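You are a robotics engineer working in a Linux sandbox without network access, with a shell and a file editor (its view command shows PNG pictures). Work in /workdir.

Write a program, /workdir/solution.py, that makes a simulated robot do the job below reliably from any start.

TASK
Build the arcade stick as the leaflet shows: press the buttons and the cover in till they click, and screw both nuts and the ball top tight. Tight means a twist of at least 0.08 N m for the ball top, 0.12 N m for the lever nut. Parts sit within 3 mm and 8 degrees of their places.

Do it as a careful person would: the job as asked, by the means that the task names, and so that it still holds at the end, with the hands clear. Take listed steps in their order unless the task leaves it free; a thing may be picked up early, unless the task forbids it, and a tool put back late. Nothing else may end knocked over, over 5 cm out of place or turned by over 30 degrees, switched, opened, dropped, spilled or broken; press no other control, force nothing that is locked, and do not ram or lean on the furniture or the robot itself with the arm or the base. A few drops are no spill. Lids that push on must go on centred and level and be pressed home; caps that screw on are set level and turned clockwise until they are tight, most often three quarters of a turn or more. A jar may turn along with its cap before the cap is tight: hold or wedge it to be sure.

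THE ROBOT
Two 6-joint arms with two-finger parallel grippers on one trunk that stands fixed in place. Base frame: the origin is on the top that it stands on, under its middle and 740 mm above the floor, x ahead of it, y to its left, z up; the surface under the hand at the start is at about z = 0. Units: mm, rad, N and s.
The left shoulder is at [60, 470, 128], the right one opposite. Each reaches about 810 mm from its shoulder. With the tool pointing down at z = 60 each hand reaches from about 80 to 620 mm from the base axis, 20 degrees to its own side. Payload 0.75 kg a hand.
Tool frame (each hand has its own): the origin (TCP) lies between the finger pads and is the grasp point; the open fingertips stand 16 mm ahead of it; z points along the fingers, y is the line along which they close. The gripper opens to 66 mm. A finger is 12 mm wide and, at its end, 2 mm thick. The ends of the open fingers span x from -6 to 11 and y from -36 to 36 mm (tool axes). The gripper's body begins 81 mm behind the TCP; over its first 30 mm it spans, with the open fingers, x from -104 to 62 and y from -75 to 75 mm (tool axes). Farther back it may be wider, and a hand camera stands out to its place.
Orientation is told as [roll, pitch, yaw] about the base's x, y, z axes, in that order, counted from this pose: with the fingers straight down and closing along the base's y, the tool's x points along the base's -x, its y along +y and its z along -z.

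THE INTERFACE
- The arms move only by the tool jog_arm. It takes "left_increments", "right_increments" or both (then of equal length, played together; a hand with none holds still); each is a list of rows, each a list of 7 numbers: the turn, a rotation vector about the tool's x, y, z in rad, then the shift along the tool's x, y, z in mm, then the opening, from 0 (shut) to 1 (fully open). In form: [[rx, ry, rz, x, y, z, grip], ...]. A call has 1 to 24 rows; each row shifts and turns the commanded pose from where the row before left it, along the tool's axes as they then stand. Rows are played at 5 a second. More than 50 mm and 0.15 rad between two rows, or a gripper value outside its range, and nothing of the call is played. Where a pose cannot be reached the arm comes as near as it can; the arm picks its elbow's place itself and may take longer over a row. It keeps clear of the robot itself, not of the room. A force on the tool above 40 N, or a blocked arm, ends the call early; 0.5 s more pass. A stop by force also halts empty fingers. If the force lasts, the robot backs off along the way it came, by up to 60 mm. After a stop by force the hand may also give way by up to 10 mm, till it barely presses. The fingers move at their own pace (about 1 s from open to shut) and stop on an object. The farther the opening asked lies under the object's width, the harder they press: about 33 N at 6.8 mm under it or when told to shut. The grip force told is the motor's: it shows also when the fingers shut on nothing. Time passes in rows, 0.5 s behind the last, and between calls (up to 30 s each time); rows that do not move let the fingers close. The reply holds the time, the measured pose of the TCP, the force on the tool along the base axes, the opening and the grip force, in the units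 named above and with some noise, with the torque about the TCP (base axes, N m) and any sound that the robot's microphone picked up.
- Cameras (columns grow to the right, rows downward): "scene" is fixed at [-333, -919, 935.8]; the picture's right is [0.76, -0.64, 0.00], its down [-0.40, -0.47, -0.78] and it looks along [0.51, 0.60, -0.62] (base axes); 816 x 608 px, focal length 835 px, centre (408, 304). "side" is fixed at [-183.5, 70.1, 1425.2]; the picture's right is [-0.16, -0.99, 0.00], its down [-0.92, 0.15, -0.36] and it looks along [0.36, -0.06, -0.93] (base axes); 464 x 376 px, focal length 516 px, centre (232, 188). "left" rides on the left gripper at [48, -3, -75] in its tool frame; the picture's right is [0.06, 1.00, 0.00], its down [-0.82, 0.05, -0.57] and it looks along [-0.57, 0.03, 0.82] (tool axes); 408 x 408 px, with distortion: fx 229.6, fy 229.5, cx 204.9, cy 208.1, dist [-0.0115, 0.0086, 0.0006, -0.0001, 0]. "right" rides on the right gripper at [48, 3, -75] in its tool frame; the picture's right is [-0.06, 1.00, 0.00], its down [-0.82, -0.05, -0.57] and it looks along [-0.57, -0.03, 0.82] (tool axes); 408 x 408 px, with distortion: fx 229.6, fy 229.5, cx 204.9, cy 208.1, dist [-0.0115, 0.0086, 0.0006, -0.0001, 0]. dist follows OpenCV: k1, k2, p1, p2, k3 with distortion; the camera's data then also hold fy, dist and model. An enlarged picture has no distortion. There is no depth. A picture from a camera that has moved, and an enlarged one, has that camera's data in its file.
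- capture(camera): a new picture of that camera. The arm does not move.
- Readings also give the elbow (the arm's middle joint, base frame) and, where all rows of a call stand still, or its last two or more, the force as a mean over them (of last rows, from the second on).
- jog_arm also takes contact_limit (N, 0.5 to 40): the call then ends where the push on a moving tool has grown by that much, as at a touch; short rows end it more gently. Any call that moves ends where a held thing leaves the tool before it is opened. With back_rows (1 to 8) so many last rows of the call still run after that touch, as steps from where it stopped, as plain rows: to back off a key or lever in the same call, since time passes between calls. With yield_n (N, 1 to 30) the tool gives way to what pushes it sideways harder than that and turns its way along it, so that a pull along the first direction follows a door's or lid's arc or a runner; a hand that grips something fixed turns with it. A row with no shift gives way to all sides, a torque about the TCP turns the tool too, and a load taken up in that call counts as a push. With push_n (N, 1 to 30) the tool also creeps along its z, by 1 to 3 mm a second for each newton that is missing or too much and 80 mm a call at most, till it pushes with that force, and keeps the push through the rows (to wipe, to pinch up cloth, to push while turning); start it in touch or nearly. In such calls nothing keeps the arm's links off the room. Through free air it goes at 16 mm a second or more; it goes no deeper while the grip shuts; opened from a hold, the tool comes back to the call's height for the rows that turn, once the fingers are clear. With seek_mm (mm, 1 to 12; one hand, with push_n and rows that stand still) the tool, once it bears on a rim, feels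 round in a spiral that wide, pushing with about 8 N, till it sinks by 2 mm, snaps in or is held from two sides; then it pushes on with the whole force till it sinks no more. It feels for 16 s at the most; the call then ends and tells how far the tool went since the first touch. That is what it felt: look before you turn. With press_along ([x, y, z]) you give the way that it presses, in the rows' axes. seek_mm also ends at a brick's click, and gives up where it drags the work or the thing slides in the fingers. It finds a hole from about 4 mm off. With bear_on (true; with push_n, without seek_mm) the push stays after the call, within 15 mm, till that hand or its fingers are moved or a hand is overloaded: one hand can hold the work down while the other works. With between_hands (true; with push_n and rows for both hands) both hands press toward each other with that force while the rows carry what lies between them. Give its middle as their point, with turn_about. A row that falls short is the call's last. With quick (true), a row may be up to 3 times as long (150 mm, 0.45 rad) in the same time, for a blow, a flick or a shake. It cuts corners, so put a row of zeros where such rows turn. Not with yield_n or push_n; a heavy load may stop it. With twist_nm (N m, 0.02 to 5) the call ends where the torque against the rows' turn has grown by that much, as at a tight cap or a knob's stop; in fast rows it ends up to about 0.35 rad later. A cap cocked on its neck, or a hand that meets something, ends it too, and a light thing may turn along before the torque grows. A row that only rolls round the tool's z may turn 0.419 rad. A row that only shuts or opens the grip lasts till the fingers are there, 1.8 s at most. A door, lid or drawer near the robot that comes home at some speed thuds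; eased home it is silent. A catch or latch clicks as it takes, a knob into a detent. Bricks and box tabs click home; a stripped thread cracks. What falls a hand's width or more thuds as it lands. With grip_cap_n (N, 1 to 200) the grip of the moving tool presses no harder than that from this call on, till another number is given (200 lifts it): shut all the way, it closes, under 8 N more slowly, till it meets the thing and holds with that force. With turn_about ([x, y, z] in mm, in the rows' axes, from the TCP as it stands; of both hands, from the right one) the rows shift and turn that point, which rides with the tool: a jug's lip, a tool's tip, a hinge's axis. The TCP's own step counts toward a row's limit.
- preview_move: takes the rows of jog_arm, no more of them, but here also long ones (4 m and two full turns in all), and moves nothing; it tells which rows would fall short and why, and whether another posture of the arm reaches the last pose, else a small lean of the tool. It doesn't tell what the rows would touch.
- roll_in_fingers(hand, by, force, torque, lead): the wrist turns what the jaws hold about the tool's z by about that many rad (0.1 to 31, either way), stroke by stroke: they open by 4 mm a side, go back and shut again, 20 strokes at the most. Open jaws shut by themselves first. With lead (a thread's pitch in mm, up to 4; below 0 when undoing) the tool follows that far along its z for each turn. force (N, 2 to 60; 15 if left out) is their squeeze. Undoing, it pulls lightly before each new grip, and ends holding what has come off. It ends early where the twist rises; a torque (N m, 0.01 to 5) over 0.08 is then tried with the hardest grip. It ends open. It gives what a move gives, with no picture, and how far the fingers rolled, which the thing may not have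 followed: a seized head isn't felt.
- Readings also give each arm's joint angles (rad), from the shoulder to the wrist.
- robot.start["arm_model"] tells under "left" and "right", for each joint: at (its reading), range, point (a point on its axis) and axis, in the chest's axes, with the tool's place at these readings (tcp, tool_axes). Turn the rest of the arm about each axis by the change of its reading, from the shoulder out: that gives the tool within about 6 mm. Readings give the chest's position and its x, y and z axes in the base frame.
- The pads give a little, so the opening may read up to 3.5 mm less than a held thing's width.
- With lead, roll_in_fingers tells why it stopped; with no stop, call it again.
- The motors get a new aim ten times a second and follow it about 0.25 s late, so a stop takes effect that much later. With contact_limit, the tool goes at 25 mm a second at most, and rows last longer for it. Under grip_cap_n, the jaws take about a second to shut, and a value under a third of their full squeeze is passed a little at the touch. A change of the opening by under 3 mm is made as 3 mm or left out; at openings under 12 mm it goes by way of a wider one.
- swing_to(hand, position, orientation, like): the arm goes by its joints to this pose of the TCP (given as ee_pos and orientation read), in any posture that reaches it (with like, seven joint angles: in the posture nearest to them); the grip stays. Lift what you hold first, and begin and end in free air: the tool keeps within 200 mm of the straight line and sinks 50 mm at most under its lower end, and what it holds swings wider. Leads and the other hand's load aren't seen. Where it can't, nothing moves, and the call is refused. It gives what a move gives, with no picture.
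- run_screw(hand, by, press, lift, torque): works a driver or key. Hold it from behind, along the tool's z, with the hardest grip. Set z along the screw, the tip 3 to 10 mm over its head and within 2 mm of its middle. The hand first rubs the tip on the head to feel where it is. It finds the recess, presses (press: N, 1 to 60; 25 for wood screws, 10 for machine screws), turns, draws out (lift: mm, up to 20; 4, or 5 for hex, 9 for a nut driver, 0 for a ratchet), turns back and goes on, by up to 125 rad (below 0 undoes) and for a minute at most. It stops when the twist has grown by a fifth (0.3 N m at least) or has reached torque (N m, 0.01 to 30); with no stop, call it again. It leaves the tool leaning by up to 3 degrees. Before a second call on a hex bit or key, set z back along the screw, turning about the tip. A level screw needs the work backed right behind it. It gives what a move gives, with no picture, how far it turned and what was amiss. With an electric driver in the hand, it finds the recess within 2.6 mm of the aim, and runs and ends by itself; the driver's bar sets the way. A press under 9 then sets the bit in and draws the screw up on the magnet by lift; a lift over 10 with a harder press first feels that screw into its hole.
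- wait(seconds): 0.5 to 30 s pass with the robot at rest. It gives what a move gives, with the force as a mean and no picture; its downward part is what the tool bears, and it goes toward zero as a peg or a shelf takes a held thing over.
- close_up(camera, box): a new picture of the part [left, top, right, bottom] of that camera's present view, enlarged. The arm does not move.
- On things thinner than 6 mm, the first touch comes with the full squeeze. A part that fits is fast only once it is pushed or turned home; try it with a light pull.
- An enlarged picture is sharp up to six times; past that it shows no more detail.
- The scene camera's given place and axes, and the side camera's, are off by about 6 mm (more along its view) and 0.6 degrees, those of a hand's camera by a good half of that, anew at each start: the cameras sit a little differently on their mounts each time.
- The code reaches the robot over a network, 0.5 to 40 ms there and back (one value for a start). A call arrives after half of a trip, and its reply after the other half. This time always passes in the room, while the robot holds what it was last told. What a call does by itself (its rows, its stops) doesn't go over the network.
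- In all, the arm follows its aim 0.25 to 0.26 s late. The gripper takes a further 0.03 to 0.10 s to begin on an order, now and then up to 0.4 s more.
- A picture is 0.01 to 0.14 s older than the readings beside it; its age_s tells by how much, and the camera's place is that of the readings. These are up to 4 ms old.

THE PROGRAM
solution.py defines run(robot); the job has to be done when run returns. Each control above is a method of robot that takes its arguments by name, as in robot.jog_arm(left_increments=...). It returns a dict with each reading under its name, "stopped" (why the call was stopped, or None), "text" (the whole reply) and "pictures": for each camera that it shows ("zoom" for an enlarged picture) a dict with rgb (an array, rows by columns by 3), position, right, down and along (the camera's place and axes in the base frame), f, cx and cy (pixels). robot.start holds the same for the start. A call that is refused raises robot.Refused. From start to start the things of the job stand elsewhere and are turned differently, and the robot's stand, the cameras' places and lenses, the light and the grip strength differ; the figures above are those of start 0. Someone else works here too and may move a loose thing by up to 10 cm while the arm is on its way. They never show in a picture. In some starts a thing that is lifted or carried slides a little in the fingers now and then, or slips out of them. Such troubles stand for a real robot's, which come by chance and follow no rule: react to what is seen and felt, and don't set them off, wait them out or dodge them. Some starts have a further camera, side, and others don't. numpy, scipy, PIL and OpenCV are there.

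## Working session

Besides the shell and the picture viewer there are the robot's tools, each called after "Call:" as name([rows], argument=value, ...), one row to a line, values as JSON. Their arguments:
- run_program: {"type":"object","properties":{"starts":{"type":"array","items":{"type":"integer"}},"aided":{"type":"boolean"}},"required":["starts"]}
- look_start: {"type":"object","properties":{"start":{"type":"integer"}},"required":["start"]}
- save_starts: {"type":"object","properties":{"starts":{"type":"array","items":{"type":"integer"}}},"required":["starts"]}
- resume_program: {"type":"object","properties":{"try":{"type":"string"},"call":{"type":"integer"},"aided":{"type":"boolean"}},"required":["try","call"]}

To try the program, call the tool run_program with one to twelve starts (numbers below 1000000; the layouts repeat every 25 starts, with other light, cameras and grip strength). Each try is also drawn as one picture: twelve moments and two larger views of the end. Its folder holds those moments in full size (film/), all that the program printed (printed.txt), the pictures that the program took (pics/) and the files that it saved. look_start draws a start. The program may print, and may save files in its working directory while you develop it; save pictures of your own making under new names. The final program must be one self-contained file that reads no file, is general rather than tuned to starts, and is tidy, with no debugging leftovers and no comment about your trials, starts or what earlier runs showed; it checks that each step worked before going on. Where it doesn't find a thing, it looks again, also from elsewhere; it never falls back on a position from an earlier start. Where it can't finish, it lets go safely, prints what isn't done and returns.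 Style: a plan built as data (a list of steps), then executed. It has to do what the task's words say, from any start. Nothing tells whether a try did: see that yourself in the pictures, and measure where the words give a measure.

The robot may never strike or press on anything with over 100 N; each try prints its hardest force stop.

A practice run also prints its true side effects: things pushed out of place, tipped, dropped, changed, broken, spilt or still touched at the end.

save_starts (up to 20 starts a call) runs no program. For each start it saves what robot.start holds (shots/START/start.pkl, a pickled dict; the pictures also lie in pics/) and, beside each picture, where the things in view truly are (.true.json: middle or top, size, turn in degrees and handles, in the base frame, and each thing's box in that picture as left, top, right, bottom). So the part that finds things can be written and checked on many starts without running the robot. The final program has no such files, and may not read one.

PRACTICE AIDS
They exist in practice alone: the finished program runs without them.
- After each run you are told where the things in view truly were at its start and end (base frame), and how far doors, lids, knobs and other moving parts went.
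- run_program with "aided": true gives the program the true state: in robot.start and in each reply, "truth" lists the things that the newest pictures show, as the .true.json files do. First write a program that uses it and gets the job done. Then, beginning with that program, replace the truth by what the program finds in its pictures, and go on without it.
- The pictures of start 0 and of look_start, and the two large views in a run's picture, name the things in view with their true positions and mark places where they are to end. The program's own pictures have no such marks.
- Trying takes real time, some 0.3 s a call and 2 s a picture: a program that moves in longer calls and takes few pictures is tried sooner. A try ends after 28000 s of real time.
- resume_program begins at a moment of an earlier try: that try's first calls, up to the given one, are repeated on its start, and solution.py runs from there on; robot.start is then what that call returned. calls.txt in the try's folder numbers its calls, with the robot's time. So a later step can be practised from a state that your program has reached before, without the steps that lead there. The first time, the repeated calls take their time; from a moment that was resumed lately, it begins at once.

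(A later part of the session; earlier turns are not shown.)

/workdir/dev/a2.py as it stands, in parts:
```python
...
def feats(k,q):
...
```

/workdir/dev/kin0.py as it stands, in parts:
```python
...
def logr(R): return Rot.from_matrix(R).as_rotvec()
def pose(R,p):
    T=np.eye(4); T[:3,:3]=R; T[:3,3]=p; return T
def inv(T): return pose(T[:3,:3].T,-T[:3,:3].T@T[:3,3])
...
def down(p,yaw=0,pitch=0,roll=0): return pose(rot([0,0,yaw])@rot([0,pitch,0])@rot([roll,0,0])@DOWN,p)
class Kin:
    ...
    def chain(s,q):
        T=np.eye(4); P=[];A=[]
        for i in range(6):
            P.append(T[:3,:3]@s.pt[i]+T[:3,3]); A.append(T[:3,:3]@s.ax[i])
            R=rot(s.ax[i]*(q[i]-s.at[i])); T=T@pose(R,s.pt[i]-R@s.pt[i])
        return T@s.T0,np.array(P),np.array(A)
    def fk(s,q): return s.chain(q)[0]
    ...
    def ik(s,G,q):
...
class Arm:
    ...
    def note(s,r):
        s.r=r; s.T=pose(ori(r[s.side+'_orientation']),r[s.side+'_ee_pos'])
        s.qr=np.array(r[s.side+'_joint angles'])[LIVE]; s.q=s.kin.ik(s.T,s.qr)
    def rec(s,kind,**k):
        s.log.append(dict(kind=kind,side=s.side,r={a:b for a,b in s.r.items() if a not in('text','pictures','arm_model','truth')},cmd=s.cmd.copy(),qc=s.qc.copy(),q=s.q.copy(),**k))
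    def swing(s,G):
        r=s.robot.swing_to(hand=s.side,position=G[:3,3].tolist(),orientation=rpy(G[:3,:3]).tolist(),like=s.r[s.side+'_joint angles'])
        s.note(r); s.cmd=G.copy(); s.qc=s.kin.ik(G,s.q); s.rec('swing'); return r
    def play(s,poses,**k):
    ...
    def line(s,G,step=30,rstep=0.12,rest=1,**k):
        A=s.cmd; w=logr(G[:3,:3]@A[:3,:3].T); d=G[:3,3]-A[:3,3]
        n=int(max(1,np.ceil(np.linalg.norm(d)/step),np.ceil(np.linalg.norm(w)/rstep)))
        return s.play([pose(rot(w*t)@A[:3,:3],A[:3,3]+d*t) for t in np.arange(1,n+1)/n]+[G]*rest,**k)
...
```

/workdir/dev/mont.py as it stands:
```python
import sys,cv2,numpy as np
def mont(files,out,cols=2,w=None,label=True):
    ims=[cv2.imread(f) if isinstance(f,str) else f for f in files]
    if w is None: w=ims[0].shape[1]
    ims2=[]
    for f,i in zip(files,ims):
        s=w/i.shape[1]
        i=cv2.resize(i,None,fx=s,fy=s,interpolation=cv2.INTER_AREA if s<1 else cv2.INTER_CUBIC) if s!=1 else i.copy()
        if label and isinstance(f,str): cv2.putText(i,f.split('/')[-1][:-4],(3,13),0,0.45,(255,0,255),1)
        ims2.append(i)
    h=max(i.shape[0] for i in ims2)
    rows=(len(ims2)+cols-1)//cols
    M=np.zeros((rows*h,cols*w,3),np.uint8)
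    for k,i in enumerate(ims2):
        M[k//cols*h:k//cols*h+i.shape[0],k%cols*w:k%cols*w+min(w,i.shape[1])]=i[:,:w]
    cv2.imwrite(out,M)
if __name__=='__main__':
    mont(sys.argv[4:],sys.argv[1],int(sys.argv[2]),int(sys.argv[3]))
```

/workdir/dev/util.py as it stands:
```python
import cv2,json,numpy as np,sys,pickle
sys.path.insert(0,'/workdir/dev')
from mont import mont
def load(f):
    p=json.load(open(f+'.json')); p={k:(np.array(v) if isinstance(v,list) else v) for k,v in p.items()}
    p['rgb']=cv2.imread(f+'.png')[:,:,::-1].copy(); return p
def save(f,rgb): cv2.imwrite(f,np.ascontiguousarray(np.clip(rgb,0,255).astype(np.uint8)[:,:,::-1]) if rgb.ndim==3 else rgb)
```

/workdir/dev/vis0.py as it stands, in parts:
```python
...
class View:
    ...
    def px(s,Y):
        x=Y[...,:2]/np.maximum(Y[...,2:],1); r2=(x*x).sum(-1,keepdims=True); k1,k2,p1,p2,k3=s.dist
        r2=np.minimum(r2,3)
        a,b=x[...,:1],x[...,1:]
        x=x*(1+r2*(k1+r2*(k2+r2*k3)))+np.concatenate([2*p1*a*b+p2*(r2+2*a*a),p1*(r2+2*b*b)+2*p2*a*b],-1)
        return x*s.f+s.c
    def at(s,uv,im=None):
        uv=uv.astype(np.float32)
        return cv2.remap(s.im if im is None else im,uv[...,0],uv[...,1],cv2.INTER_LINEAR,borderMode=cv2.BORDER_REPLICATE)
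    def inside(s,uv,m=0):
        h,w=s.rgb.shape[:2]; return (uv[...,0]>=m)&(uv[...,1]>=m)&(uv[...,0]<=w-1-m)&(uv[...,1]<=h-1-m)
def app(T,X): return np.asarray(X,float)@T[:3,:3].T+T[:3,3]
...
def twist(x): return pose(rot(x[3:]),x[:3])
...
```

```bash
cd /workdir; cat > dev/a3.py <<'EOF'
from util import *
from vis0 import *
np.set_printoptions(precision=2,suppress=True,linewidth=170)
exec(open('dev/a2.py').read().split('for s in (1,7,8)')[0].split("np.set_printoptions")[1].split('\n',1)[1])
def jacs(k,q,C):
    T,P,A=k.chain(q); p=(C@[0,0,90,1.])[:3]
    return np.vstack([np.cross(A,p-P).T,A.T]),P,A,p
for s in (1,7,8):
  for side in ('left','right'):
    d=[e for e in D if e['s']==s and e['side']==side and e['g']>.7*e['n'] and np.linalg.norm(e['T'][:3,3])<430]
    k=Kin(dict(arm_model=d[0]['model']),side)
    M=inv(k.fk(d[0]['q']))@d[0]['told']
    x0=np.zeros(6)
    for e in d: e['qq']=k.ik(e['told']@inv(M),e['q']); e['t']=feats(k,e['qq'])
    qm=np.mean([e['qq'] for e in d],0)
    def solve(groups,x0):
        AA=[];bb=[];WW=[]
        for e in d:
            C=k.fk(e['qq']+x0)@M; J,P,A,p=jacs(k,e['qq']+x0,C); Cm=e['K']@inv(e['T'])
            b=np.r_[(Cm@[0,0,90,1.])[:3]-p,logr(Cm[:3,:3]@C[:3,:3].T)]
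            def body(T): return np.block([[T[:3,:3],np.cross(T[:3,:3].T,p-T[:3,3]).T],[np.zeros((3,3)),T[:3,:3]]])
            r=np.pi/180
            u=lambda a,b:np.r_[(b-a)/np.linalg.norm(b-a),0,0,0]
            G=dict(off=J*3*r,mount=body(C)*[4,4,4,.5*r,.5*r,.5*r],case=body(e['K'])*[.4,.4,.1,1e-5,1e-5,.4*r],
              comp=J*e['t']*2*r,scale=J*(e['qq']-qm)*.02,quad=J*(e['qq']-qm)**2*.02,base=body(pose(np.eye(3),P[0]))*[3,3,3,r,r,r],
              link=np.c_[u(P[1],P[2]),u(P[2],P[4])]*3,dir=J*np.sign(e['qq']-e['qprev'])*r if e['qprev'] is not None else J*0,
              err=J*(e['q']-e['qc'])*1.)
            AA.append(np.hstack([G[g] for g in groups])); bb.append(b)
            B=body(e['K']); cov=B@np.linalg.inv(e['H'])@B.T*1.0**2+np.diag([.1]*3+[.03*r]*3)**2
            WW.append(np.linalg.cholesky(np.linalg.inv(cov)).T)
        A=np.vstack([w@a for w,a in zip(WW,AA)]); b=np.hstack([w@a for w,a in zip(WW,bb)])
        x=np.linalg.solve(A.T@A+np.eye(A.shape[1]),A.T@b)
        R=np.array([bi-a@x for a,bi in zip(AA,bb)])*[1,1,1,57.3,57.3,57.3]
        return x,R,np.mean((b-A@x)**2)
    for _ in range(2): x0=x0+solve(['off','mount','case'],x0)[0][:6]*3*np.pi/180
    print(s,side,np.degrees(x0))
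    for ex in ([],['comp'],['scale'],['base'],['link'],['dir'],['err'],['scale','quad'],['base','link'],['comp','base','link','scale','quad','dir']):
        x,R,c=solve(['off','mount','case']+ex,x0); print('  ',ex,round(c,2),np.sqrt((R**2).mean(0)),x[18:] if len(ex)==1 else '')
EOF
time python3 dev/a3.py
```

```text
1 left [ 0.41  0.2   0.25 -1.92  0.35  4.95]
   [] 3.71 [1.27 0.43 0.99 0.16 0.41 0.13] 
   ['comp'] 3.7 [1.27 0.43 0.99 0.16 0.41 0.13] [ 0.   -0.   -0.04 -0.34  0.16  0.  ]
   ['scale'] 3.67 [1.25 0.43 1.03 0.16 0.41 0.13] [-0.1   0.    0.03  0.11 -0.02 -0.04]
   ['base'] 2.05 [0.71 0.32 1.01 0.13 0.23 0.13] [ 0.73 -0.82 -0.3   0.   -0.62 -0.  ]
   ['link'] 3.65 [1.25 0.45 0.98 0.16 0.41 0.13] [ 0.14 -0.08]
   ['dir'] 3.44 [1.27 0.42 0.98 0.15 0.4  0.13] [-0.01 -0.   -0.02 -0.03 -0.01  0.01]
   ['err'] 3.49 [1.25 0.39 0.99 0.15 0.4  0.13] [ 0.01  0.   -0.   -0.02 -0.01  0.01]
   ['scale', 'quad'] 3.33 [1.16 0.4  0.99 0.16 0.38 0.14] 
   ['base', 'link'] 2.04 [0.71 0.32 0.99 0.13 0.23 0.13] 
   ['comp', 'base', 'link', 'scale', 'quad', 'dir'] 1.68 [0.69 0.34 0.99 0.11 0.22 0.13] 
1 right [-0.3   0.47 -0.78 -2.41  4.12 -1.94]
   [] 5.57 [0.73 0.67 0.61 0.09 0.19 0.07] 
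   ['comp'] 3.36 [0.79 0.57 0.63 0.13 0.23 0.09] [ 0.   -0.04 -1.32  0.39  2.49  0.01]
   ['scale'] 4.78 [0.74 0.51 0.76 0.12 0.22 0.12] [-0.39 -0.05  0.32  0.04  0.49 -0.03]
   ['base'] 4.65 [0.58 0.66 0.62 0.13 0.13 0.11] [ 1.9   1.04 -1.78 -0.28  0.    0.04]
   ['link'] 5.64 [0.73 0.67 0.61 0.1  0.19 0.08] [0.1 0.1]
   ['dir'] 5.2 [0.74 0.64 0.62 0.1  0.19 0.08] [-0.01 -0.01  0.03 -0.02  0.02  0.01]
   ['err'] 2.62 [0.72 0.5  0.58 0.14 0.21 0.07] [ 0.09  0.01 -0.09  0.07  0.15  0.03]
   ['scale', 'quad'] 2.9 [0.7  0.48 0.56 0.13 0.23 0.1 ] 
   ['base', 'link'] 4.42 [0.59 0.66 0.55 0.11 0.15 0.11] 
   ['comp', 'base', 'link', 'scale', 'quad', 'dir'] 1.41 [0.41 0.4  0.5  0.11 0.14 0.06] 
7 left [-0.17 -0.14 -0.31  3.1  -1.82 -0.55]
   [] 2.48 [0.72 0.42 0.69 0.13 0.24 0.11] 
   ['comp'] 2.34 [0.71 0.36 0.69 0.13 0.25 0.12] [ 0.    0.01 -0.43  0.89  1.11 -0.01]
   ['scale'] 2.72 [0.68 0.45 0.67 0.15 0.25 0.12] [ 0.16  0.06 -0.04 -0.36 -0.08  0.05]
   ['base'] 1.9 [0.64 0.33 0.65 0.12 0.21 0.12] [-1.21  1.94 -1.32 -0.4  -0.28  0.01]
   ['link'] 2.7 [0.84 0.48 0.67 0.12 0.25 0.12] [-0.26 -0.32]
   ['dir'] 2.38 [0.71 0.41 0.65 0.13 0.24 0.11] [ 0.    0.01 -0.01 -0.02 -0.   -0.03]
   ['err'] 2.36 [0.73 0.42 0.66 0.13 0.24 0.11] [-0.07 -0.01  0.01 -0.05  0.02  0.06]
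   ['scale', 'quad'] 2.15 [0.69 0.39 0.66 0.14 0.23 0.13] 
   ['base', 'link'] 1.89 [0.66 0.33 0.65 0.12 0.21 0.12] 
   ['comp', 'base', 'link', 'scale', 'quad', 'dir'] 1.04 [0.58 0.26 0.73 0.13 0.2  0.09] 
7 right [-0.37  0.03  0.   -0.07  1.15 -0.1 ]
   [] 1.28 [0.88 0.51 0.76 0.18 0.25 0.1 ] 
   ['comp'] 1.26 [0.88 0.5  0.75 0.18 0.25 0.1 ] [ 0.   -0.   -0.13 -0.14  0.22  0.01]
   ['scale'] 1.05 [0.84 0.51 0.71 0.18 0.26 0.07] [0.06 0.1  0.1  0.11 0.1  0.07]
   ['base'] 1.21 [0.84 0.48 0.76 0.18 0.24 0.1 ] [ 0.22  0.18 -0.3   0.09 -0.17  0.  ]
   ['link'] 1.18 [0.85 0.52 0.72 0.18 0.26 0.1 ] [0.22 0.13]
   ['dir'] 1.25 [0.88 0.5  0.75 0.18 0.25 0.1 ] [ 0.    0.    0.01 -0.01  0.    0.02]
   ['err'] 1.25 [0.87 0.5  0.75 0.18 0.25 0.1 ] [ 0.   -0.01 -0.02 -0.03 -0.03 -0.02]
   ['scale', 'quad'] 1.0 [0.8  0.51 0.7  0.18 0.25 0.07] 
   ['base', 'link'] 1.11 [0.81 0.5  0.71 0.17 0.24 0.1 ] 
   ['comp', 'base', 'link', 'scale', 'quad', 'dir'] 0.82 [0.72 0.48 0.67 0.17 0.22 0.06] 
8 left [ 0.95 -0.01 -0.11 -1.14 -1.07  2.75]
   [] 1.96 [0.67 0.32 0.65 0.08 0.2  0.15] 
   ['comp'] 1.88 [0.69 0.3  0.64 0.08 0.21 0.15] [0.   0.03 0.01 0.56 0.28 0.01]
   ['scale'] 1.83 [0.68 0.3  0.64 0.07 0.2  0.15] [ 0.06  0.11  0.01 -0.3  -0.08 -0.02]
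   ['base'] 1.93 [0.65 0.31 0.65 0.08 0.2  0.15] [-0.72  0.1  -0.33 -0.02 -0.03  0.02]
   ['link'] 1.94 [0.67 0.31 0.66 0.08 0.2  0.15] [ 0.08 -0.04]
   ['dir'] 1.93 [0.68 0.31 0.64 0.08 0.2  0.15] [-0.    0.01 -0.    0.    0.    0.  ]
   ['err'] 1.78 [0.69 0.32 0.65 0.08 0.21 0.14] [ 0.   -0.01 -0.01 -0.   -0.01 -0.01]
   ['scale', 'quad'] 1.76 [0.7  0.32 0.63 0.07 0.2  0.14] 
   ['base', 'link'] 1.9 [0.63 0.31 0.67 0.08 0.2  0.15] 
   ['comp', 'base', 'link', 'scale', 'quad', 'dir'] 1.61 [0.66 0.3  0.63 0.07 0.2  0.14] 
8 right [-1.11 -0.53  0.24  2.43  0.7  -2.69]
   [] 1.5 [0.67 0.36 0.48 0.1  0.22 0.08] 
   ['comp'] 1.44 [0.67 0.36 0.49 0.11 0.22 0.08] [ 0.    0.01  0.06 -0.06 -0.38  0.01]
   ['scale'] 1.12 [0.62 0.3  0.49 0.1  0.21 0.07] [ 0.21  0.02 -0.07  0.08 -0.05  0.09]
   ['base'] 0.85 [0.48 0.29 0.47 0.1  0.16 0.07] [ 0.22 -0.51  0.57  0.36  0.23  0.02]
   ['link'] 1.46 [0.68 0.36 0.48 0.1  0.22 0.08] [ 0.08 -0.02]
   ['dir'] 1.43 [0.67 0.37 0.48 0.1  0.22 0.07] [ 0.    0.   -0.01 -0.01 -0.01  0.03]
   ['err'] 1.31 [0.66 0.33 0.49 0.12 0.22 0.07] [-0.02  0.    0.   -0.04  0.04 -0.09]
   ['scale', 'quad'] 1.09 [0.6  0.31 0.48 0.11 0.2  0.06] 
   ['base', 'link'] 0.84 [0.48 0.28 0.47 0.1  0.16 0.07] 
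   ['comp', 'base', 'link', 'scale', 'quad', 'dir'] 0.54 [0.46 0.25 0.47 0.09 0.15 0.05] 
real	0m2.533s
user	0m2.498s
sys	0m0.083s
```

```bash
cd /workdir
python3 - <<'EOF'
import sys; sys.path.insert(0,'dev')
from util import *
ims=[]
for s in (8,):
    log=pickle.load(open(f'runs/006_start{s}/log.pkl','rb'))
    for e in log:
        if e['kind']=='pic' and 'dist' not in e['pic']:
            ims.append(e['pic']['rgb'][:,:,::-1]); print(e['side'],e['r'][e['side']+'_width'],e['r'][e['side']+'_finger_force'],e['pic']['f'],e['pic']['cx'],e['pic']['cy'])
ims=[(255*(i/255.)**.6).astype(np.uint8) for i in ims]
mont([ims[i] for i in (0,2,3,4,5,7,8,9)],'v/a.png',4,408)
EOF
```

```text
left 66.0 0.1 466.5 205.7 220.7
left 50.1 0.1 466.5 205.7 220.7
left 33.0 0.0 466.5 205.7 220.7
left 17.1 0.1 466.5 205.7 220.7
left 0.0 24.4 466.5 205.7 220.7
right 66.0 0.2 466.5 205.7 220.7
right 50.1 0.1 466.5 205.7 220.7
right 33.0 0.0 466.5 205.7 220.7
right 15.9 0.1 466.5 205.7 220.7
right 0.0 24.2 466.5 205.7 220.7
```

View /workdir/v/a.png

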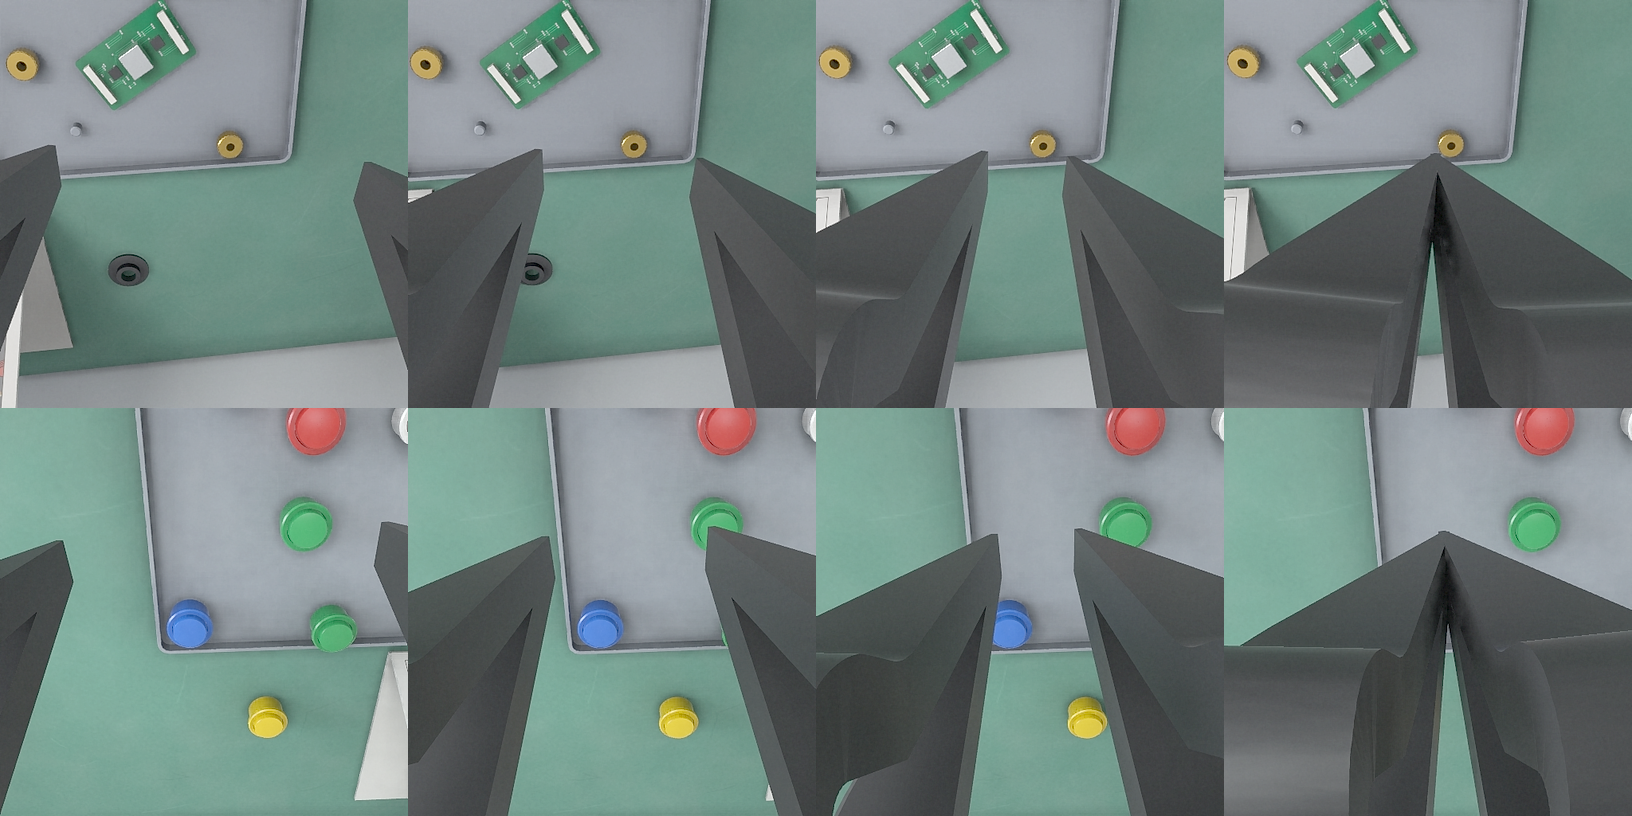

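```bash
cd /workdir; cat > dev/f1.py <<'EOF'
from util import *
from vis0 import *
from scipy.optimize import least_squares
np.set_printoptions(precision=2,suppress=True,linewidth=170)
H=[]
for s in (1,7,8):
    log=pickle.load(open(f'runs/006_start{s}/log.pkl','rb'))
    for side in ('left','right'):
        E=[e for e in log if e['kind']=='pic' and 'dist' not in e['pic'] and e['side']==side][:4]
        k=Kin(dict(arm_model=log[0]['model']),side)
        V=[View(e['pic']) for e in E]
        M=inv(k.fk(E[0]['q']))@V[0].told
        print(s,side,M[:3,3],M[:3,:3].T.ravel())
        H.append((V,[e['r'][side+'_width'] for e in E],M))
g0=np.array([5,0,1.5, -4,0,16, -8,0, 12,14.])
def verts(g,w,sg):
    xa,ya,tb,xc,yc,zc,xd,yd,xe,ye=g
    P=np.array([[xe,ye,-10],[xa,ya+tb,16],[xa,ya,16],[xc,yc,zc],[xd,yd,-15]]); P[:,1]=(P[:,1]+w/2)*sg; return P
def samples(g,w):
    X=[];T=[]
    for sg in (1,-1):
        P=verts(g,w,sg)
        for i,n in enumerate((14,3,8,14)):
            t=(np.arange(n)+1)/(n+1); X.append(P[i]+t[:,None]*(P[i+1]-P[i])); T.append(np.tile((P[i+1]-P[i])*sg,(n,1)))
    T=np.vstack(T); return np.vstack(X),T/np.linalg.norm(T,axis=1)[:,None]
def cam(M,m): return inv(pose(np.eye(3),m[:3])@M@twist(np.r_[0,0,0,np.radians(m[3:])]))
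ms=np.zeros((6,6)); g=g0.copy()
for R in (25,16,10,6,4,3,2,2):
    obs=[]
    for h,(Vs,ws,M) in enumerate(H):
        for V,w in zip(Vs,ws):
            X,T=samples(g,w); C=cam(M,ms[h]); uv=V.px(app(C,X)); d=V.px(app(C,X+.1*T))-uv; n=np.c_[-d[:,1],d[:,0]]/np.linalg.norm(d,axis=1)[:,None]
            t=np.arange(-4*R,4*R+1)*.5; P=V.at(uv[:,None]+t[None,:,None]*n[:,None])[...,0]; D=(P[:,2:]-P[:,:-2])*np.exp(-.5*(t[1:-1]/R)**2)
            k=np.clip(D.argmax(1),1,D.shape[1]-2); i=np.arange(len(k)); a,b,c=D[i,k-1],D[i,k],D[i,k+1]
            off=t[1:-1][k]+.25*np.clip((a-c)/(a-2*b+c-1e-9),-1,1)
            obs.append((h,V,w,uv+off[:,None]*n,n,V.inside(uv,3)*(b>.05)))
    def f(x):
        r=[((V.px(app(cam(H[h][2],x[10+6*h:16+6*h]),samples(x[:10],w)[0]))-goal)*n).sum(1)*ok for h,V,w,goal,n,ok in obs]
        r=np.hstack(r); r=r/np.sqrt(1+(r/(R/2))**2)/(R/4)
        return np.r_[r,(x[10:].reshape(6,6)/[3.5,3.5,3.5,.35,.35,.35]).ravel(),(x[:10]-g0)/5]
    x=least_squares(f,np.r_[g,ms.ravel()]).x; g=x[:10]; ms=x[10:].reshape(6,6)
    print(R,g,np.sqrt((f(x)**2).mean())*R/4)
print(ms)
ims=[]
for h,V,w,goal,n,ok in obs[::3]:
    im=cv2.resize(V.rgb,None,fx=2,fy=2)[150:700]
    for p in V.px(app(cam(H[h][2],ms[h]),samples(g,w)[0])): cv2.circle(im,(int(2*p[0]+1),int(2*p[1]+1-150)),2,(255,0,0),-1)
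    ims.append(im[:,:,::-1])
mont(ims[:6],'v/a.png',3,544)
EOF
time python3 dev/f1.py
```

```text
1 left [ 47.78  -2.6  -75.33] [ 0.06  1.   -0.   -0.82  0.05 -0.57 -0.57  0.04  0.82]
1 right [ 47.46   2.68 -73.72] [-0.06  1.   -0.   -0.82 -0.05 -0.57 -0.57 -0.03  0.82]
7 left [ 47.83  -2.56 -75.12] [ 0.06  1.   -0.   -0.82  0.05 -0.57 -0.57  0.03  0.82]
7 right [ 47.62   3.36 -73.66] [-0.06  1.    0.   -0.82 -0.05 -0.57 -0.57 -0.03  0.82]
8 left [ 47.82  -2.48 -74.97] [ 0.06  1.   -0.   -0.82  0.05 -0.58 -0.57  0.03  0.82]
8 right [ 47.48   3.35 -73.64] [-0.06  1.   -0.   -0.82 -0.05 -0.58 -0.57 -0.03  0.82]
25 [  5.83  -0.23   3.11  -3.8   -0.1   16.08 -14.15   2.63  11.29  13.67] 2.2585824312311003
16 [  6.15  -0.05   1.73  -3.79  -0.1   15.99 -14.95   3.03  11.22  13.35] 0.9385398525093
10 [  6.2   -0.02   1.52  -3.75  -0.1   15.85 -14.86   2.99  11.12  13.5 ] 0.5246359857790471
6 [  6.2   -0.02   1.54  -3.72  -0.11  15.84 -14.88   2.99  11.13  13.47] 0.33986491275096525
4 [  6.2   -0.02   1.53  -3.7   -0.11  15.82 -14.9    3.    11.11  13.52] 0.2652641127420781
3 [  6.2   -0.02   1.54  -3.69  -0.11  15.8  -14.9    3.    11.11  13.51] 0.237256933323838
2 [  6.2   -0.02   1.54  -3.69  -0.11  15.79 -14.9    3.01  11.1   13.54] 0.19654809451714622
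2 [  6.2   -0.02   1.54  -3.69  -0.11  15.8  -14.9    3.    11.1   13.54] 0.19609715497130936
[[-0.77 -2.32  3.12 -0.07  0.13 -0.19]
 [-0.39  1.19 -2.13 -0.16 -0.47 -0.15]
 [ 2.34 -3.89 -4.95  0.25  0.33  0.24]
 [ 0.21 -1.69  0.93 -0.08 -0.39  0.16]
 [ 3.96 -2.05  1.39 -0.12  0.25  0.02]
 [-2.26 -3.01 -1.13  0.07 -0.56 -0.14]]
real	0m11.033s
user	0m14.999s
sys	0m0.254s
```

View /workdir/v/a.png

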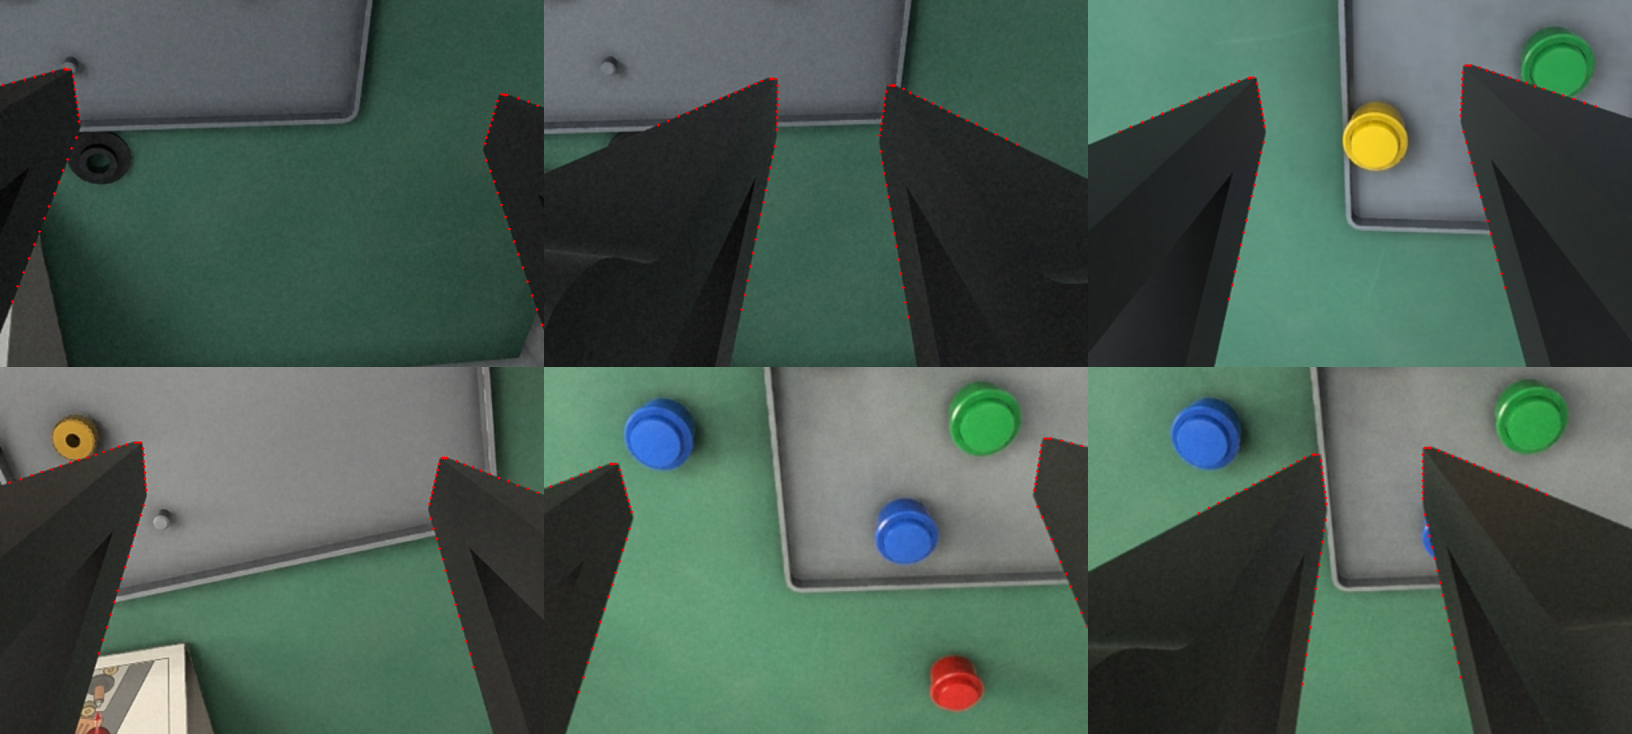

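```bash
cd /workdir
cat > dev/e3.py <<'EOF'
def run(robot):
    log=[]
    R=Arm(robot,'right',log)
    np.set_printoptions(precision=1,suppress=True,linewidth=150)
    rng=np.random.default_rng(0)
    R.swing(down([250,-100,120],0.5))
    def show(t): print(t,R.r['clock'],(R.q-R.qc)*1000,R.T[:3,3],R.r['right_force'])
    for i in range(5): R.note(robot.wait(seconds=.5)); R.rec('wait'); show('wait')
    for i in range(5): R.play([R.cmd]); show('zero')
    for i in range(3): R.play([R.cmd]*5); show('zero5')
    # slow ramps per joint
    for j in (0,2,4):
        for d in (1,-1):
            for i in range(10):
                q=R.qc.copy(); q[j]+=d*(0.002 if j==0 else 0.003); R.play([R.kin.fk(q)]); show(f'j{j} {d}')
    # long moves, different speeds
    for step in (30,10,3):
      for p in ([250,-100,170],[250,-100,120],[300,-100,120],[250,-100,120]):
        R.line(down(p,.5),step=step,rest=0); show(f'step{step}'); R.note(robot.wait(seconds=.5)); R.rec('wait'); show('   wait')
    for p in ([200,-300,100],[200,-300,50],[200,-300,100],[400,-300,100],[400,-300,50],[400,-300,100],[550,-350,100],[550,-350,50],[550,-350,100]):
        R.line(down(p,.5),step=25,rest=1); show(f'{p}')
    pickle.dump(log,open('log.pkl','wb'))
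EOF
cat dev/kin0.py dev/e3.py > solution.py
```

```text
(no output)
```

Call:
run_program(starts=[1])

```text
start 1: the program ran to its end; ended at 109 s after 107 calls; force stops 0; side effects: none; picture: runs/007_start1/film.png
truly, at the start (base frame, mm): arcade stick case middle [275.0, -15.0, 29.0], turned -90.0 degrees; lever unit middle [257.0, 348.0, 39.0], turned -90.0 degrees; shaft sleeve middle [356.0, 318.0, 20.0], turned 54.0 degrees; dust disc middle [475.0, 250.0, 5.0], turned -165.0 degrees; encoder board middle [301.0, 242.0, 11.0], turned -90.0 degrees; large push button middle [284.0, -310.0, 17.0], turned -90.0 degrees; large push button middle [368.0, -248.0, 17.0], turned 134.0 degrees; large push button middle [238.0, -394.0, 17.0], turned 27.0 degrees; large push button middle [387.0, -397.0, 17.0], turned -77.0 degrees; large push button middle [108.0, -120.0, 13.0], turned 88.0 degrees; large push button middle [346.0, -310.0, 17.0], turned -90.0 degrees; large push button middle [206.0, -281.0, 17.0], turned -27.0 degrees; large push button middle [408.0, -326.0, 17.0], turned -172.0 degrees; small push button middle [41.0, -335.0, 13.0], turned -17.0 degrees; small push button middle [284.0, -248.0, 17.0], turned -90.0 degrees; small push button middle [425.0, -96.0, 13.0], turned 53.0 degrees
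truly, at the end (base frame, mm): arcade stick case middle [275.0, -15.0, 29.0], turned -90.0 degrees; lever unit middle [257.0, 348.0, 39.0], turned -90.0 degrees; shaft sleeve middle [356.0, 318.0, 20.0], turned 54.0 degrees; dust disc middle [475.0, 250.0, 5.0], turned -165.0 degrees; encoder board middle [301.0, 242.0, 11.0], turned -90.0 degrees; large push button middle [284.0, -310.0, 17.0], turned -90.0 degrees; large push button middle [368.0, -248.0, 17.0], turned 134.0 degrees; large push button middle [238.0, -394.0, 17.0], turned 27.0 degrees; large push button middle [387.0, -397.0, 17.0], turned -77.0 degrees; large push button middle [108.0, -120.0, 13.0], turned 88.0 degrees; large push button middle [346.0, -310.0, 17.0], turned -90.0 degrees; large push button middle [206.0, -281.0, 17.0], turned -27.0 degrees; large push button middle [408.0, -326.0, 17.0], turned -172.0 degrees; small push button middle [41.0, -335.0, 13.0], turned -17.0 degrees; small push button middle [284.0, -248.0, 17.0], turned -90.0 degrees; small push button middle [425.0, -96.0, 13.0], turned 53.0 degrees
.6 -5.5  3.7] [ 296.1 -102.9  113. ] [-3.6, -5.7, -1.0]
   wait 63.6 [ 0.8  6.1 13.9  1.6 -2.6  3.3] [ 297.6 -102.5  113.3] [-3.4, -4.6, -0.7]
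step30 64.5 [-3.  43.6 -7.1 -0.1  8.2 -4.4] [ 251.  -100.8  103.9] [2.6, 5.4, 0.6]
   wait 65.5 [-1.9 41.9 -3.2 -0.1  5.9 -3.4] [ 250.3 -101.2  103.5] [2.6, 4.0, -0.5]
step10 67.0 [-2.2 40.  13.6  0.2 -3.2 -3.8] [ 250.1 -101.7  149.4] [0.3, -1.3, -3.2]
   wait 68.0 [-1.9 40.4 10.3  0.3 -0.3 -3.5] [ 250.1 -101.4  150.2] [-0.2, -0.1, -2.1]
step10 69.6 [-2.   6.9 -5.9  0.9  9.2 -3.3] [ 250.5 -100.5  118.8] [0.2, 0.7, 1.3]
   wait 70.6 [-1.7  6.8 -1.5  0.9  4.9 -3. ] [ 250.2 -100.8  117.6] [0.8, 0.3, 1.9]
step10 72.1 [ 1.1  6.7 10.3  1.5  0.4  2.7] [ 297.7 -102.1  114.1] [-2.6, -4.5, -0.7]
   wait 73.1 [0.8 7.6 8.3 1.5 1.6 2.3] [ 298.  -101.9  114.3] [-2.7, -4.1, -1.6]
step10 74.6 [-2.9 42.7 -2.9 -0.1  4.9 -4.3] [ 250.7 -101.3  103.1] [3.1, 5.5, 0.4]
   wait 75.6 [-2.6 41.5 -0.8 -0.1  3.9 -4. ] [ 250.4 -101.6  103. ] [2.7, 4.8, -0.2]
step3 79.6 [-2.1 41.9 13.6  1.5 -3.4 -2. ] [ 249.9 -101.5  148.6] [-0.3, -0.1, -2.5]
   wait 80.6 [-1.8 41.2 11.9  0.4 -2.6 -1.5] [ 250.1 -101.3  149.4] [0.8, -0.4, -3.8]
step3 84.5 [-1.5  6.1 -2.3  1.5  7.2 -2.9] [ 249.9 -100.9  118.1] [0.6, 1.2, 1.6]
   wait 85.5 [-1.5  5.8 -0.4  1.5  5.7 -2.9] [ 249.8 -101.1  117.7] [1.3, 0.9, 1.5]
step3 89.5 [3.1 5.9 9.7 1.1 0.9 5.7] [ 297.1 -101.6  114.6] [-2.7, -5.3, -0.4]
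   wait 90.5 [2.1 6.7 7.9 1.1 2.  4.8] [ 297.6 -101.6  114.8] [-3.0, -4.9, -1.9]
step3 94.4 [-3.8 41.8 -3.3  0.7  5.7 -5.5] [ 250.9 -101.4  103.6] [2.8, 4.7, 0.4]
   wait 95.4 [-2.8 40.9 -2.7  0.8  5.9 -4.4] [ 250.4 -101.4  103.8] [3.2, 4.9, 0.2]
[200, -300, 100] 97.9 [ 1.9 24.8 -5.8  2.8  5.9  3.5] [ 199.3 -299.4   96.1] [3.0, 3.4, 0.7]
[200, -300, 50] 99.1 [ 2.6  0.4 -6.2  1.9  9.6  4.5] [ 199.6 -299.1   51.4] [0.2, 0.9, 1.7]
[200, -300, 100] 100.2 [ 0.3 24.  10.1  3.5  0.3  1.6] [ 196.8 -302.8   92.1] [1.0, 0.1, -2.8]
[400, -300, 100] 102.5 [ 4.3  2.4 14.5  0.5 -0.9  5. ] [ 395.2 -300.5   95.1] [-4.9, -2.9, -0.9]
[400, -300, 50] 103.6 [ 2.7  6.3 -5.   2.1  5.8  4.6] [ 399.5 -298.7   48.9] [1.6, 0.9, 2.1]
[400, -300, 100] 104.8 [ 2.3 36.7 15.   1.6 -2.7  4.7] [ 394.4 -301.5   82.1] [0.1, 0.6, -3.3]
[550, -350, 100] 106.9 [ 4.   5.  16.3  0.6 -3.6  4.9] [ 546.  -348.8   92.7] [-6.9, -1.7, -1.7]
[550, -350, 50] 108.0 [ 3.6  7.5 -3.5  1.7  5.7  4.1] [ 548.8 -348.1   47.2] [1.4, 1.2, 1.2]
[550, -350, 100] 109.2 [ 3.6 46.4 17.6  1.1 -4.9  3.8] [ 544.1 -349.4   71.6] [-1.4, -0.1, -2.6]
```

```bash
cd /workdir; head -76 runs/007_start1/printed.txt | cut -c1-85 | awk 'NR<=23 || (NR>=34 && NR<=53) || NR>=64'
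```

```text
wait 2.3 [-1.8  1.4 -0.6  0.7  3.6  8. ] [ 250.3 -100.8  119.6] [0.8, -0.1, 1.8]
wait 3.3 [-1.6  2.2 -0.4  0.4  4.   8.3] [ 250.2 -100.9  119.2] [-0.3, 0.7, 1.9]
wait 4.3 [-1.3  2.6  0.1  0.4  3.1  8.6] [ 250.1 -100.8  118.9] [0.4, 0.6, 1.8]
wait 5.3 [-1.2  2.5  1.3  0.4  2.   8.7] [ 250.  -100.9  118.6] [-0.2, 1.0, 2.1]
wait 6.4 [-0.7  2.3  2.9  0.  -1.6  3.3] [ 250.  -100.6  118.2] [0.9, 0.6, 2.2]
zero 7.1 [-0.5  4.1  1.4 -0.5  0.9  3.6] [ 250.  -100.7  117.9] [0.5, -0.3, 2.7]
zero 7.8 [-0.4  3.8  2.5 -0.5  0.1  3.7] [ 249.9 -100.8  117.7] [0.0, 0.3, 2.3]
zero 8.5 [-0.7  3.5  3.7 -0.5 -0.8  3.5] [ 249.9 -101.   117.5] [0.9, 0.7, 1.8]
zero 9.2 [-0.7  3.7  4.1 -0.5 -1.4  3.5] [ 249.9 -101.   117.3] [-0.5, 0.9, 1.7]
zero 10.0 [-1.1  4.5  3.6  0.7 -0.1  2.7] [ 249.8 -101.1  117.1] [-0.1, -0.4, 1.1]
zero5 11.5 [-0.9  5.3  3.4  0.7 -0.7  2.9] [ 249.8 -100.9  116.8] [0.4, -0.6, 1.4]
zero5 13.0 [-0.4  5.6  4.2 -0.2 -1.1  3.7] [ 249.7 -101.   116.5] [-0.4, 0.7, 2.1]
zero5 14.5 [-1.7  5.5  4.9  1.  -0.2  2. ] [ 249.8 -101.5  116.3] [-0.7, -0.3, 1.0]
j0 1 15.3 [-3.5  5.5  5.3  1.  -0.6  2.2] [ 249.7 -101.5  116.2] [-0.6, -1.2, -0.1]
j0 1 16.0 [-3.1  6.4  5.4  1.  -1.5  1.6] [ 248.9 -100.9  115.8] [0.7, 0.3, 1.5]
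j0 1 16.7 [-3.   6.   5.6  1.  -1.4  1.7] [ 248.1 -100.6  115.9] [-1.8, -2.5, -0.2]
j0 1 17.4 [-2.5  5.7  6.   1.  -1.5  2.2] [ 247.1 -100.2  115.9] [-0.4, -2.0, -0.4]
j0 1 18.1 [-2.7  6.8  4.8  1.  -1.4  1. ] [246.6 -99.6 115.8] [-1.6, -2.3, 0.3]
j0 1 18.9 [-1.6  6.9  3.6  1.  -0.3  2.1] [245.5 -98.9 116.1] [0.2, -0.7, -0.1]
j0 1 19.6 [-2.4  6.9  5.   1.  -1.7  1.3] [245.  -98.8 115.7] [-0.6, -2.0, -0.1]
j0 1 20.3 [-3.   7.   4.8  1.  -1.6  0.7] [244.5 -98.5 115.7] [-0.5, -2.7, 0.0]
j0 1 21.0 [-3.   8.5  2.7  2.1  0.7 -0.6] [243.6 -97.9 115.7] [-0.2, -0.8, 1.1]
j0 1 21.8 [-1.4  8.   3.4  2.1  0.5  0.9] [242.2 -97.4 115.7] [-0.4, -1.4, 0.5]
j2 1 29.7 [ 0.4  9.   0.8  0.4  0.3 -2.7] [ 249.2 -101.   115.2] [0.2, 0.6, 2.3]
j2 1 30.4 [ 0.1  9.4 -2.2  0.9  0.6 -3.2] [ 249.2 -101.1  115. ] [1.0, 1.4, 2.0]
j2 1 31.1 [-0.   8.5  1.1  1.5 -0.3 -3.6] [ 248.4 -102.5  113.6] [1.3, 1.8, 1.3]
j2 1 31.8 [-0.4  8.2  4.5  2.4 -3.4 -3.2] [ 247.8 -103.6  111.9] [0.7, 2.4, 1.4]
j2 1 32.6 [ 0.4  8.5  2.1  0.7 -3.2 -1.9] [ 247.7 -103.8  111.6] [0.1, 0.6, 0.7]
j2 1 33.3 [ 1.   9.1  3.6  0.8 -4.6 -2.4] [ 247.  -104.6  110.1] [-0.6, 2.5, 1.7]
j2 1 34.0 [ 0.5  9.7  0.5  1.9 -3.5 -3.3] [ 246.9 -104.8  109.9] [0.3, 0.4, 0.8]
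j2 1 34.7 [-0.7 10.2  1.4  2.5 -3.4 -2.7] [ 246.7 -106.   108.6] [0.9, 2.3, 1.4]
j2 1 35.4 [-1.  10.3  2.3  1.7 -3.2 -2.8] [ 246.4 -107.2  107.5] [1.3, 1.9, 1.7]
j2 1 36.2 [-1.8  8.9  4.5  2.8 -5.4 -4. ] [ 246.  -108.2  106.6] [1.8, 2.6, 2.1]
j2 -1 36.9 [-1.   9.3  8.1  1.1 -5.2 -2.7] [ 245.9 -108.4  106.3] [1.1, 0.3, 1.0]
j2 -1 37.6 [-1.4  9.9 10.2  2.3 -3.3 -3.5] [ 245.8 -108.5  106.3] [-1.1, -2.2, -0.3]
j2 -1 38.3 [-2.   9.7 12.8  2.2 -2.7 -4. ] [ 246.  -108.6  106.5] [-2.6, -4.4, -1.0]
j2 -1 39.0 [-2.2 10.2 14.   2.2 -1.4 -4.2] [ 246.2 -108.4  106.8] [-2.1, -4.4, -1.1]
j2 -1 39.8 [-1.6  9.6 17.1  1.1 -2.6 -3.3] [ 246.3 -108.2  107. ] [-1.8, -2.7, -0.7]
j2 -1 40.5 [-1.9  9.6 13.2  2.5 -2.6 -3.9] [ 247.1 -106.3  108.9] [-2.9, -3.7, -1.4]
j2 -1 41.2 [-2.5 10.1 10.2  3.   0.1 -4.6] [ 247.8 -105.3  110.4] [-2.2, -4.5, -1.3]
j2 -1 41.9 [-2.  10.2 11.5  3.  -2.  -4. ] [ 248.  -104.4  110.8] [-0.3, -1.0, 0.2]
j2 -1 42.6 [-2.  10.8 13.3  3.  -1.3 -4. ] [ 248.1 -104.2  110.9] [-0.6, -3.5, -1.2]
j2 -1 43.4 [-2.1  9.8 13.2  2.4 -1.6 -3.9] [ 248.7 -103.4  112.2] [-2.5, -4.0, -1.4]
j4 -1 51.3 [-0.1 11.   7.  -1.3 -4.2  0.9] [ 247.2 -106.1  113.6] [-0.3, -1.9, -1.1]
j4 -1 52.0 [ 0.1 11.3  6.6 -1.4 -1.1 -0.9] [ 247.2 -106.   113.6] [-0.5, -1.1, -0.2]
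j4 -1 52.7 [ 0.1 11.3  6.6 -1.4  1.9 -0.9] [ 247.2 -106.   113.6] [-1.4, -3.6, -1.3]
j4 -1 53.4 [ 0.7 11.6  6.  -2.8  1.3  2.2] [ 247.6 -105.2  113.6] [0.3, 0.7, 1.1]
j4 -1 54.1 [ 0.1 11.6  6.3 -1.7  2.1  1.3] [ 247.8 -104.9  113.5] [-0.6, -1.3, 0.5]
j4 -1 54.9 [ 0.1 11.6  6.3 -1.7  5.1  1.3] [ 247.8 -104.9  113.5] [-1.1, -1.6, -0.3]
j4 -1 55.6 [-0.  12.2  5.3 -1.1  5.6  1.1] [ 248.1 -104.2  113.5] [-0.4, -0.9, -0.1]
j4 -1 56.3 [-0.2 12.4  5.1 -1.1  8.7  0.8] [ 248.2 -104.2  113.5] [-1.3, -2.9, 0.2]
j4 -1 57.0 [ 0.8 12.1  5.1 -2.6  8.1  2.3] [ 248.4 -103.5  113.6] [0.3, -0.6, 1.2]
j4 -1 57.8 [-0.5 11.2  6.9  0.8  4.3  0.1] [ 248.7 -102.7  113.4] [0.2, -0.3, 1.0]
step30 58.7 [-1.2 38.4 19.3  0.4 -7.3 -0.9] [ 249.4 -102.1  148.4] [0.2, -1.0, -2.8]
   wait 59.7 [-0.3 37.4 14.9 -0.7 -3.5  0.3] [ 249.4 -101.7  150.1] [-0.9, 1.2, -3.2]
step30 60.6 [-0.5  4.5 -4.8 -0.2  8.9  0.6] [ 250.  -100.5  119.5] [0.8, 1.2, 1.7]
```

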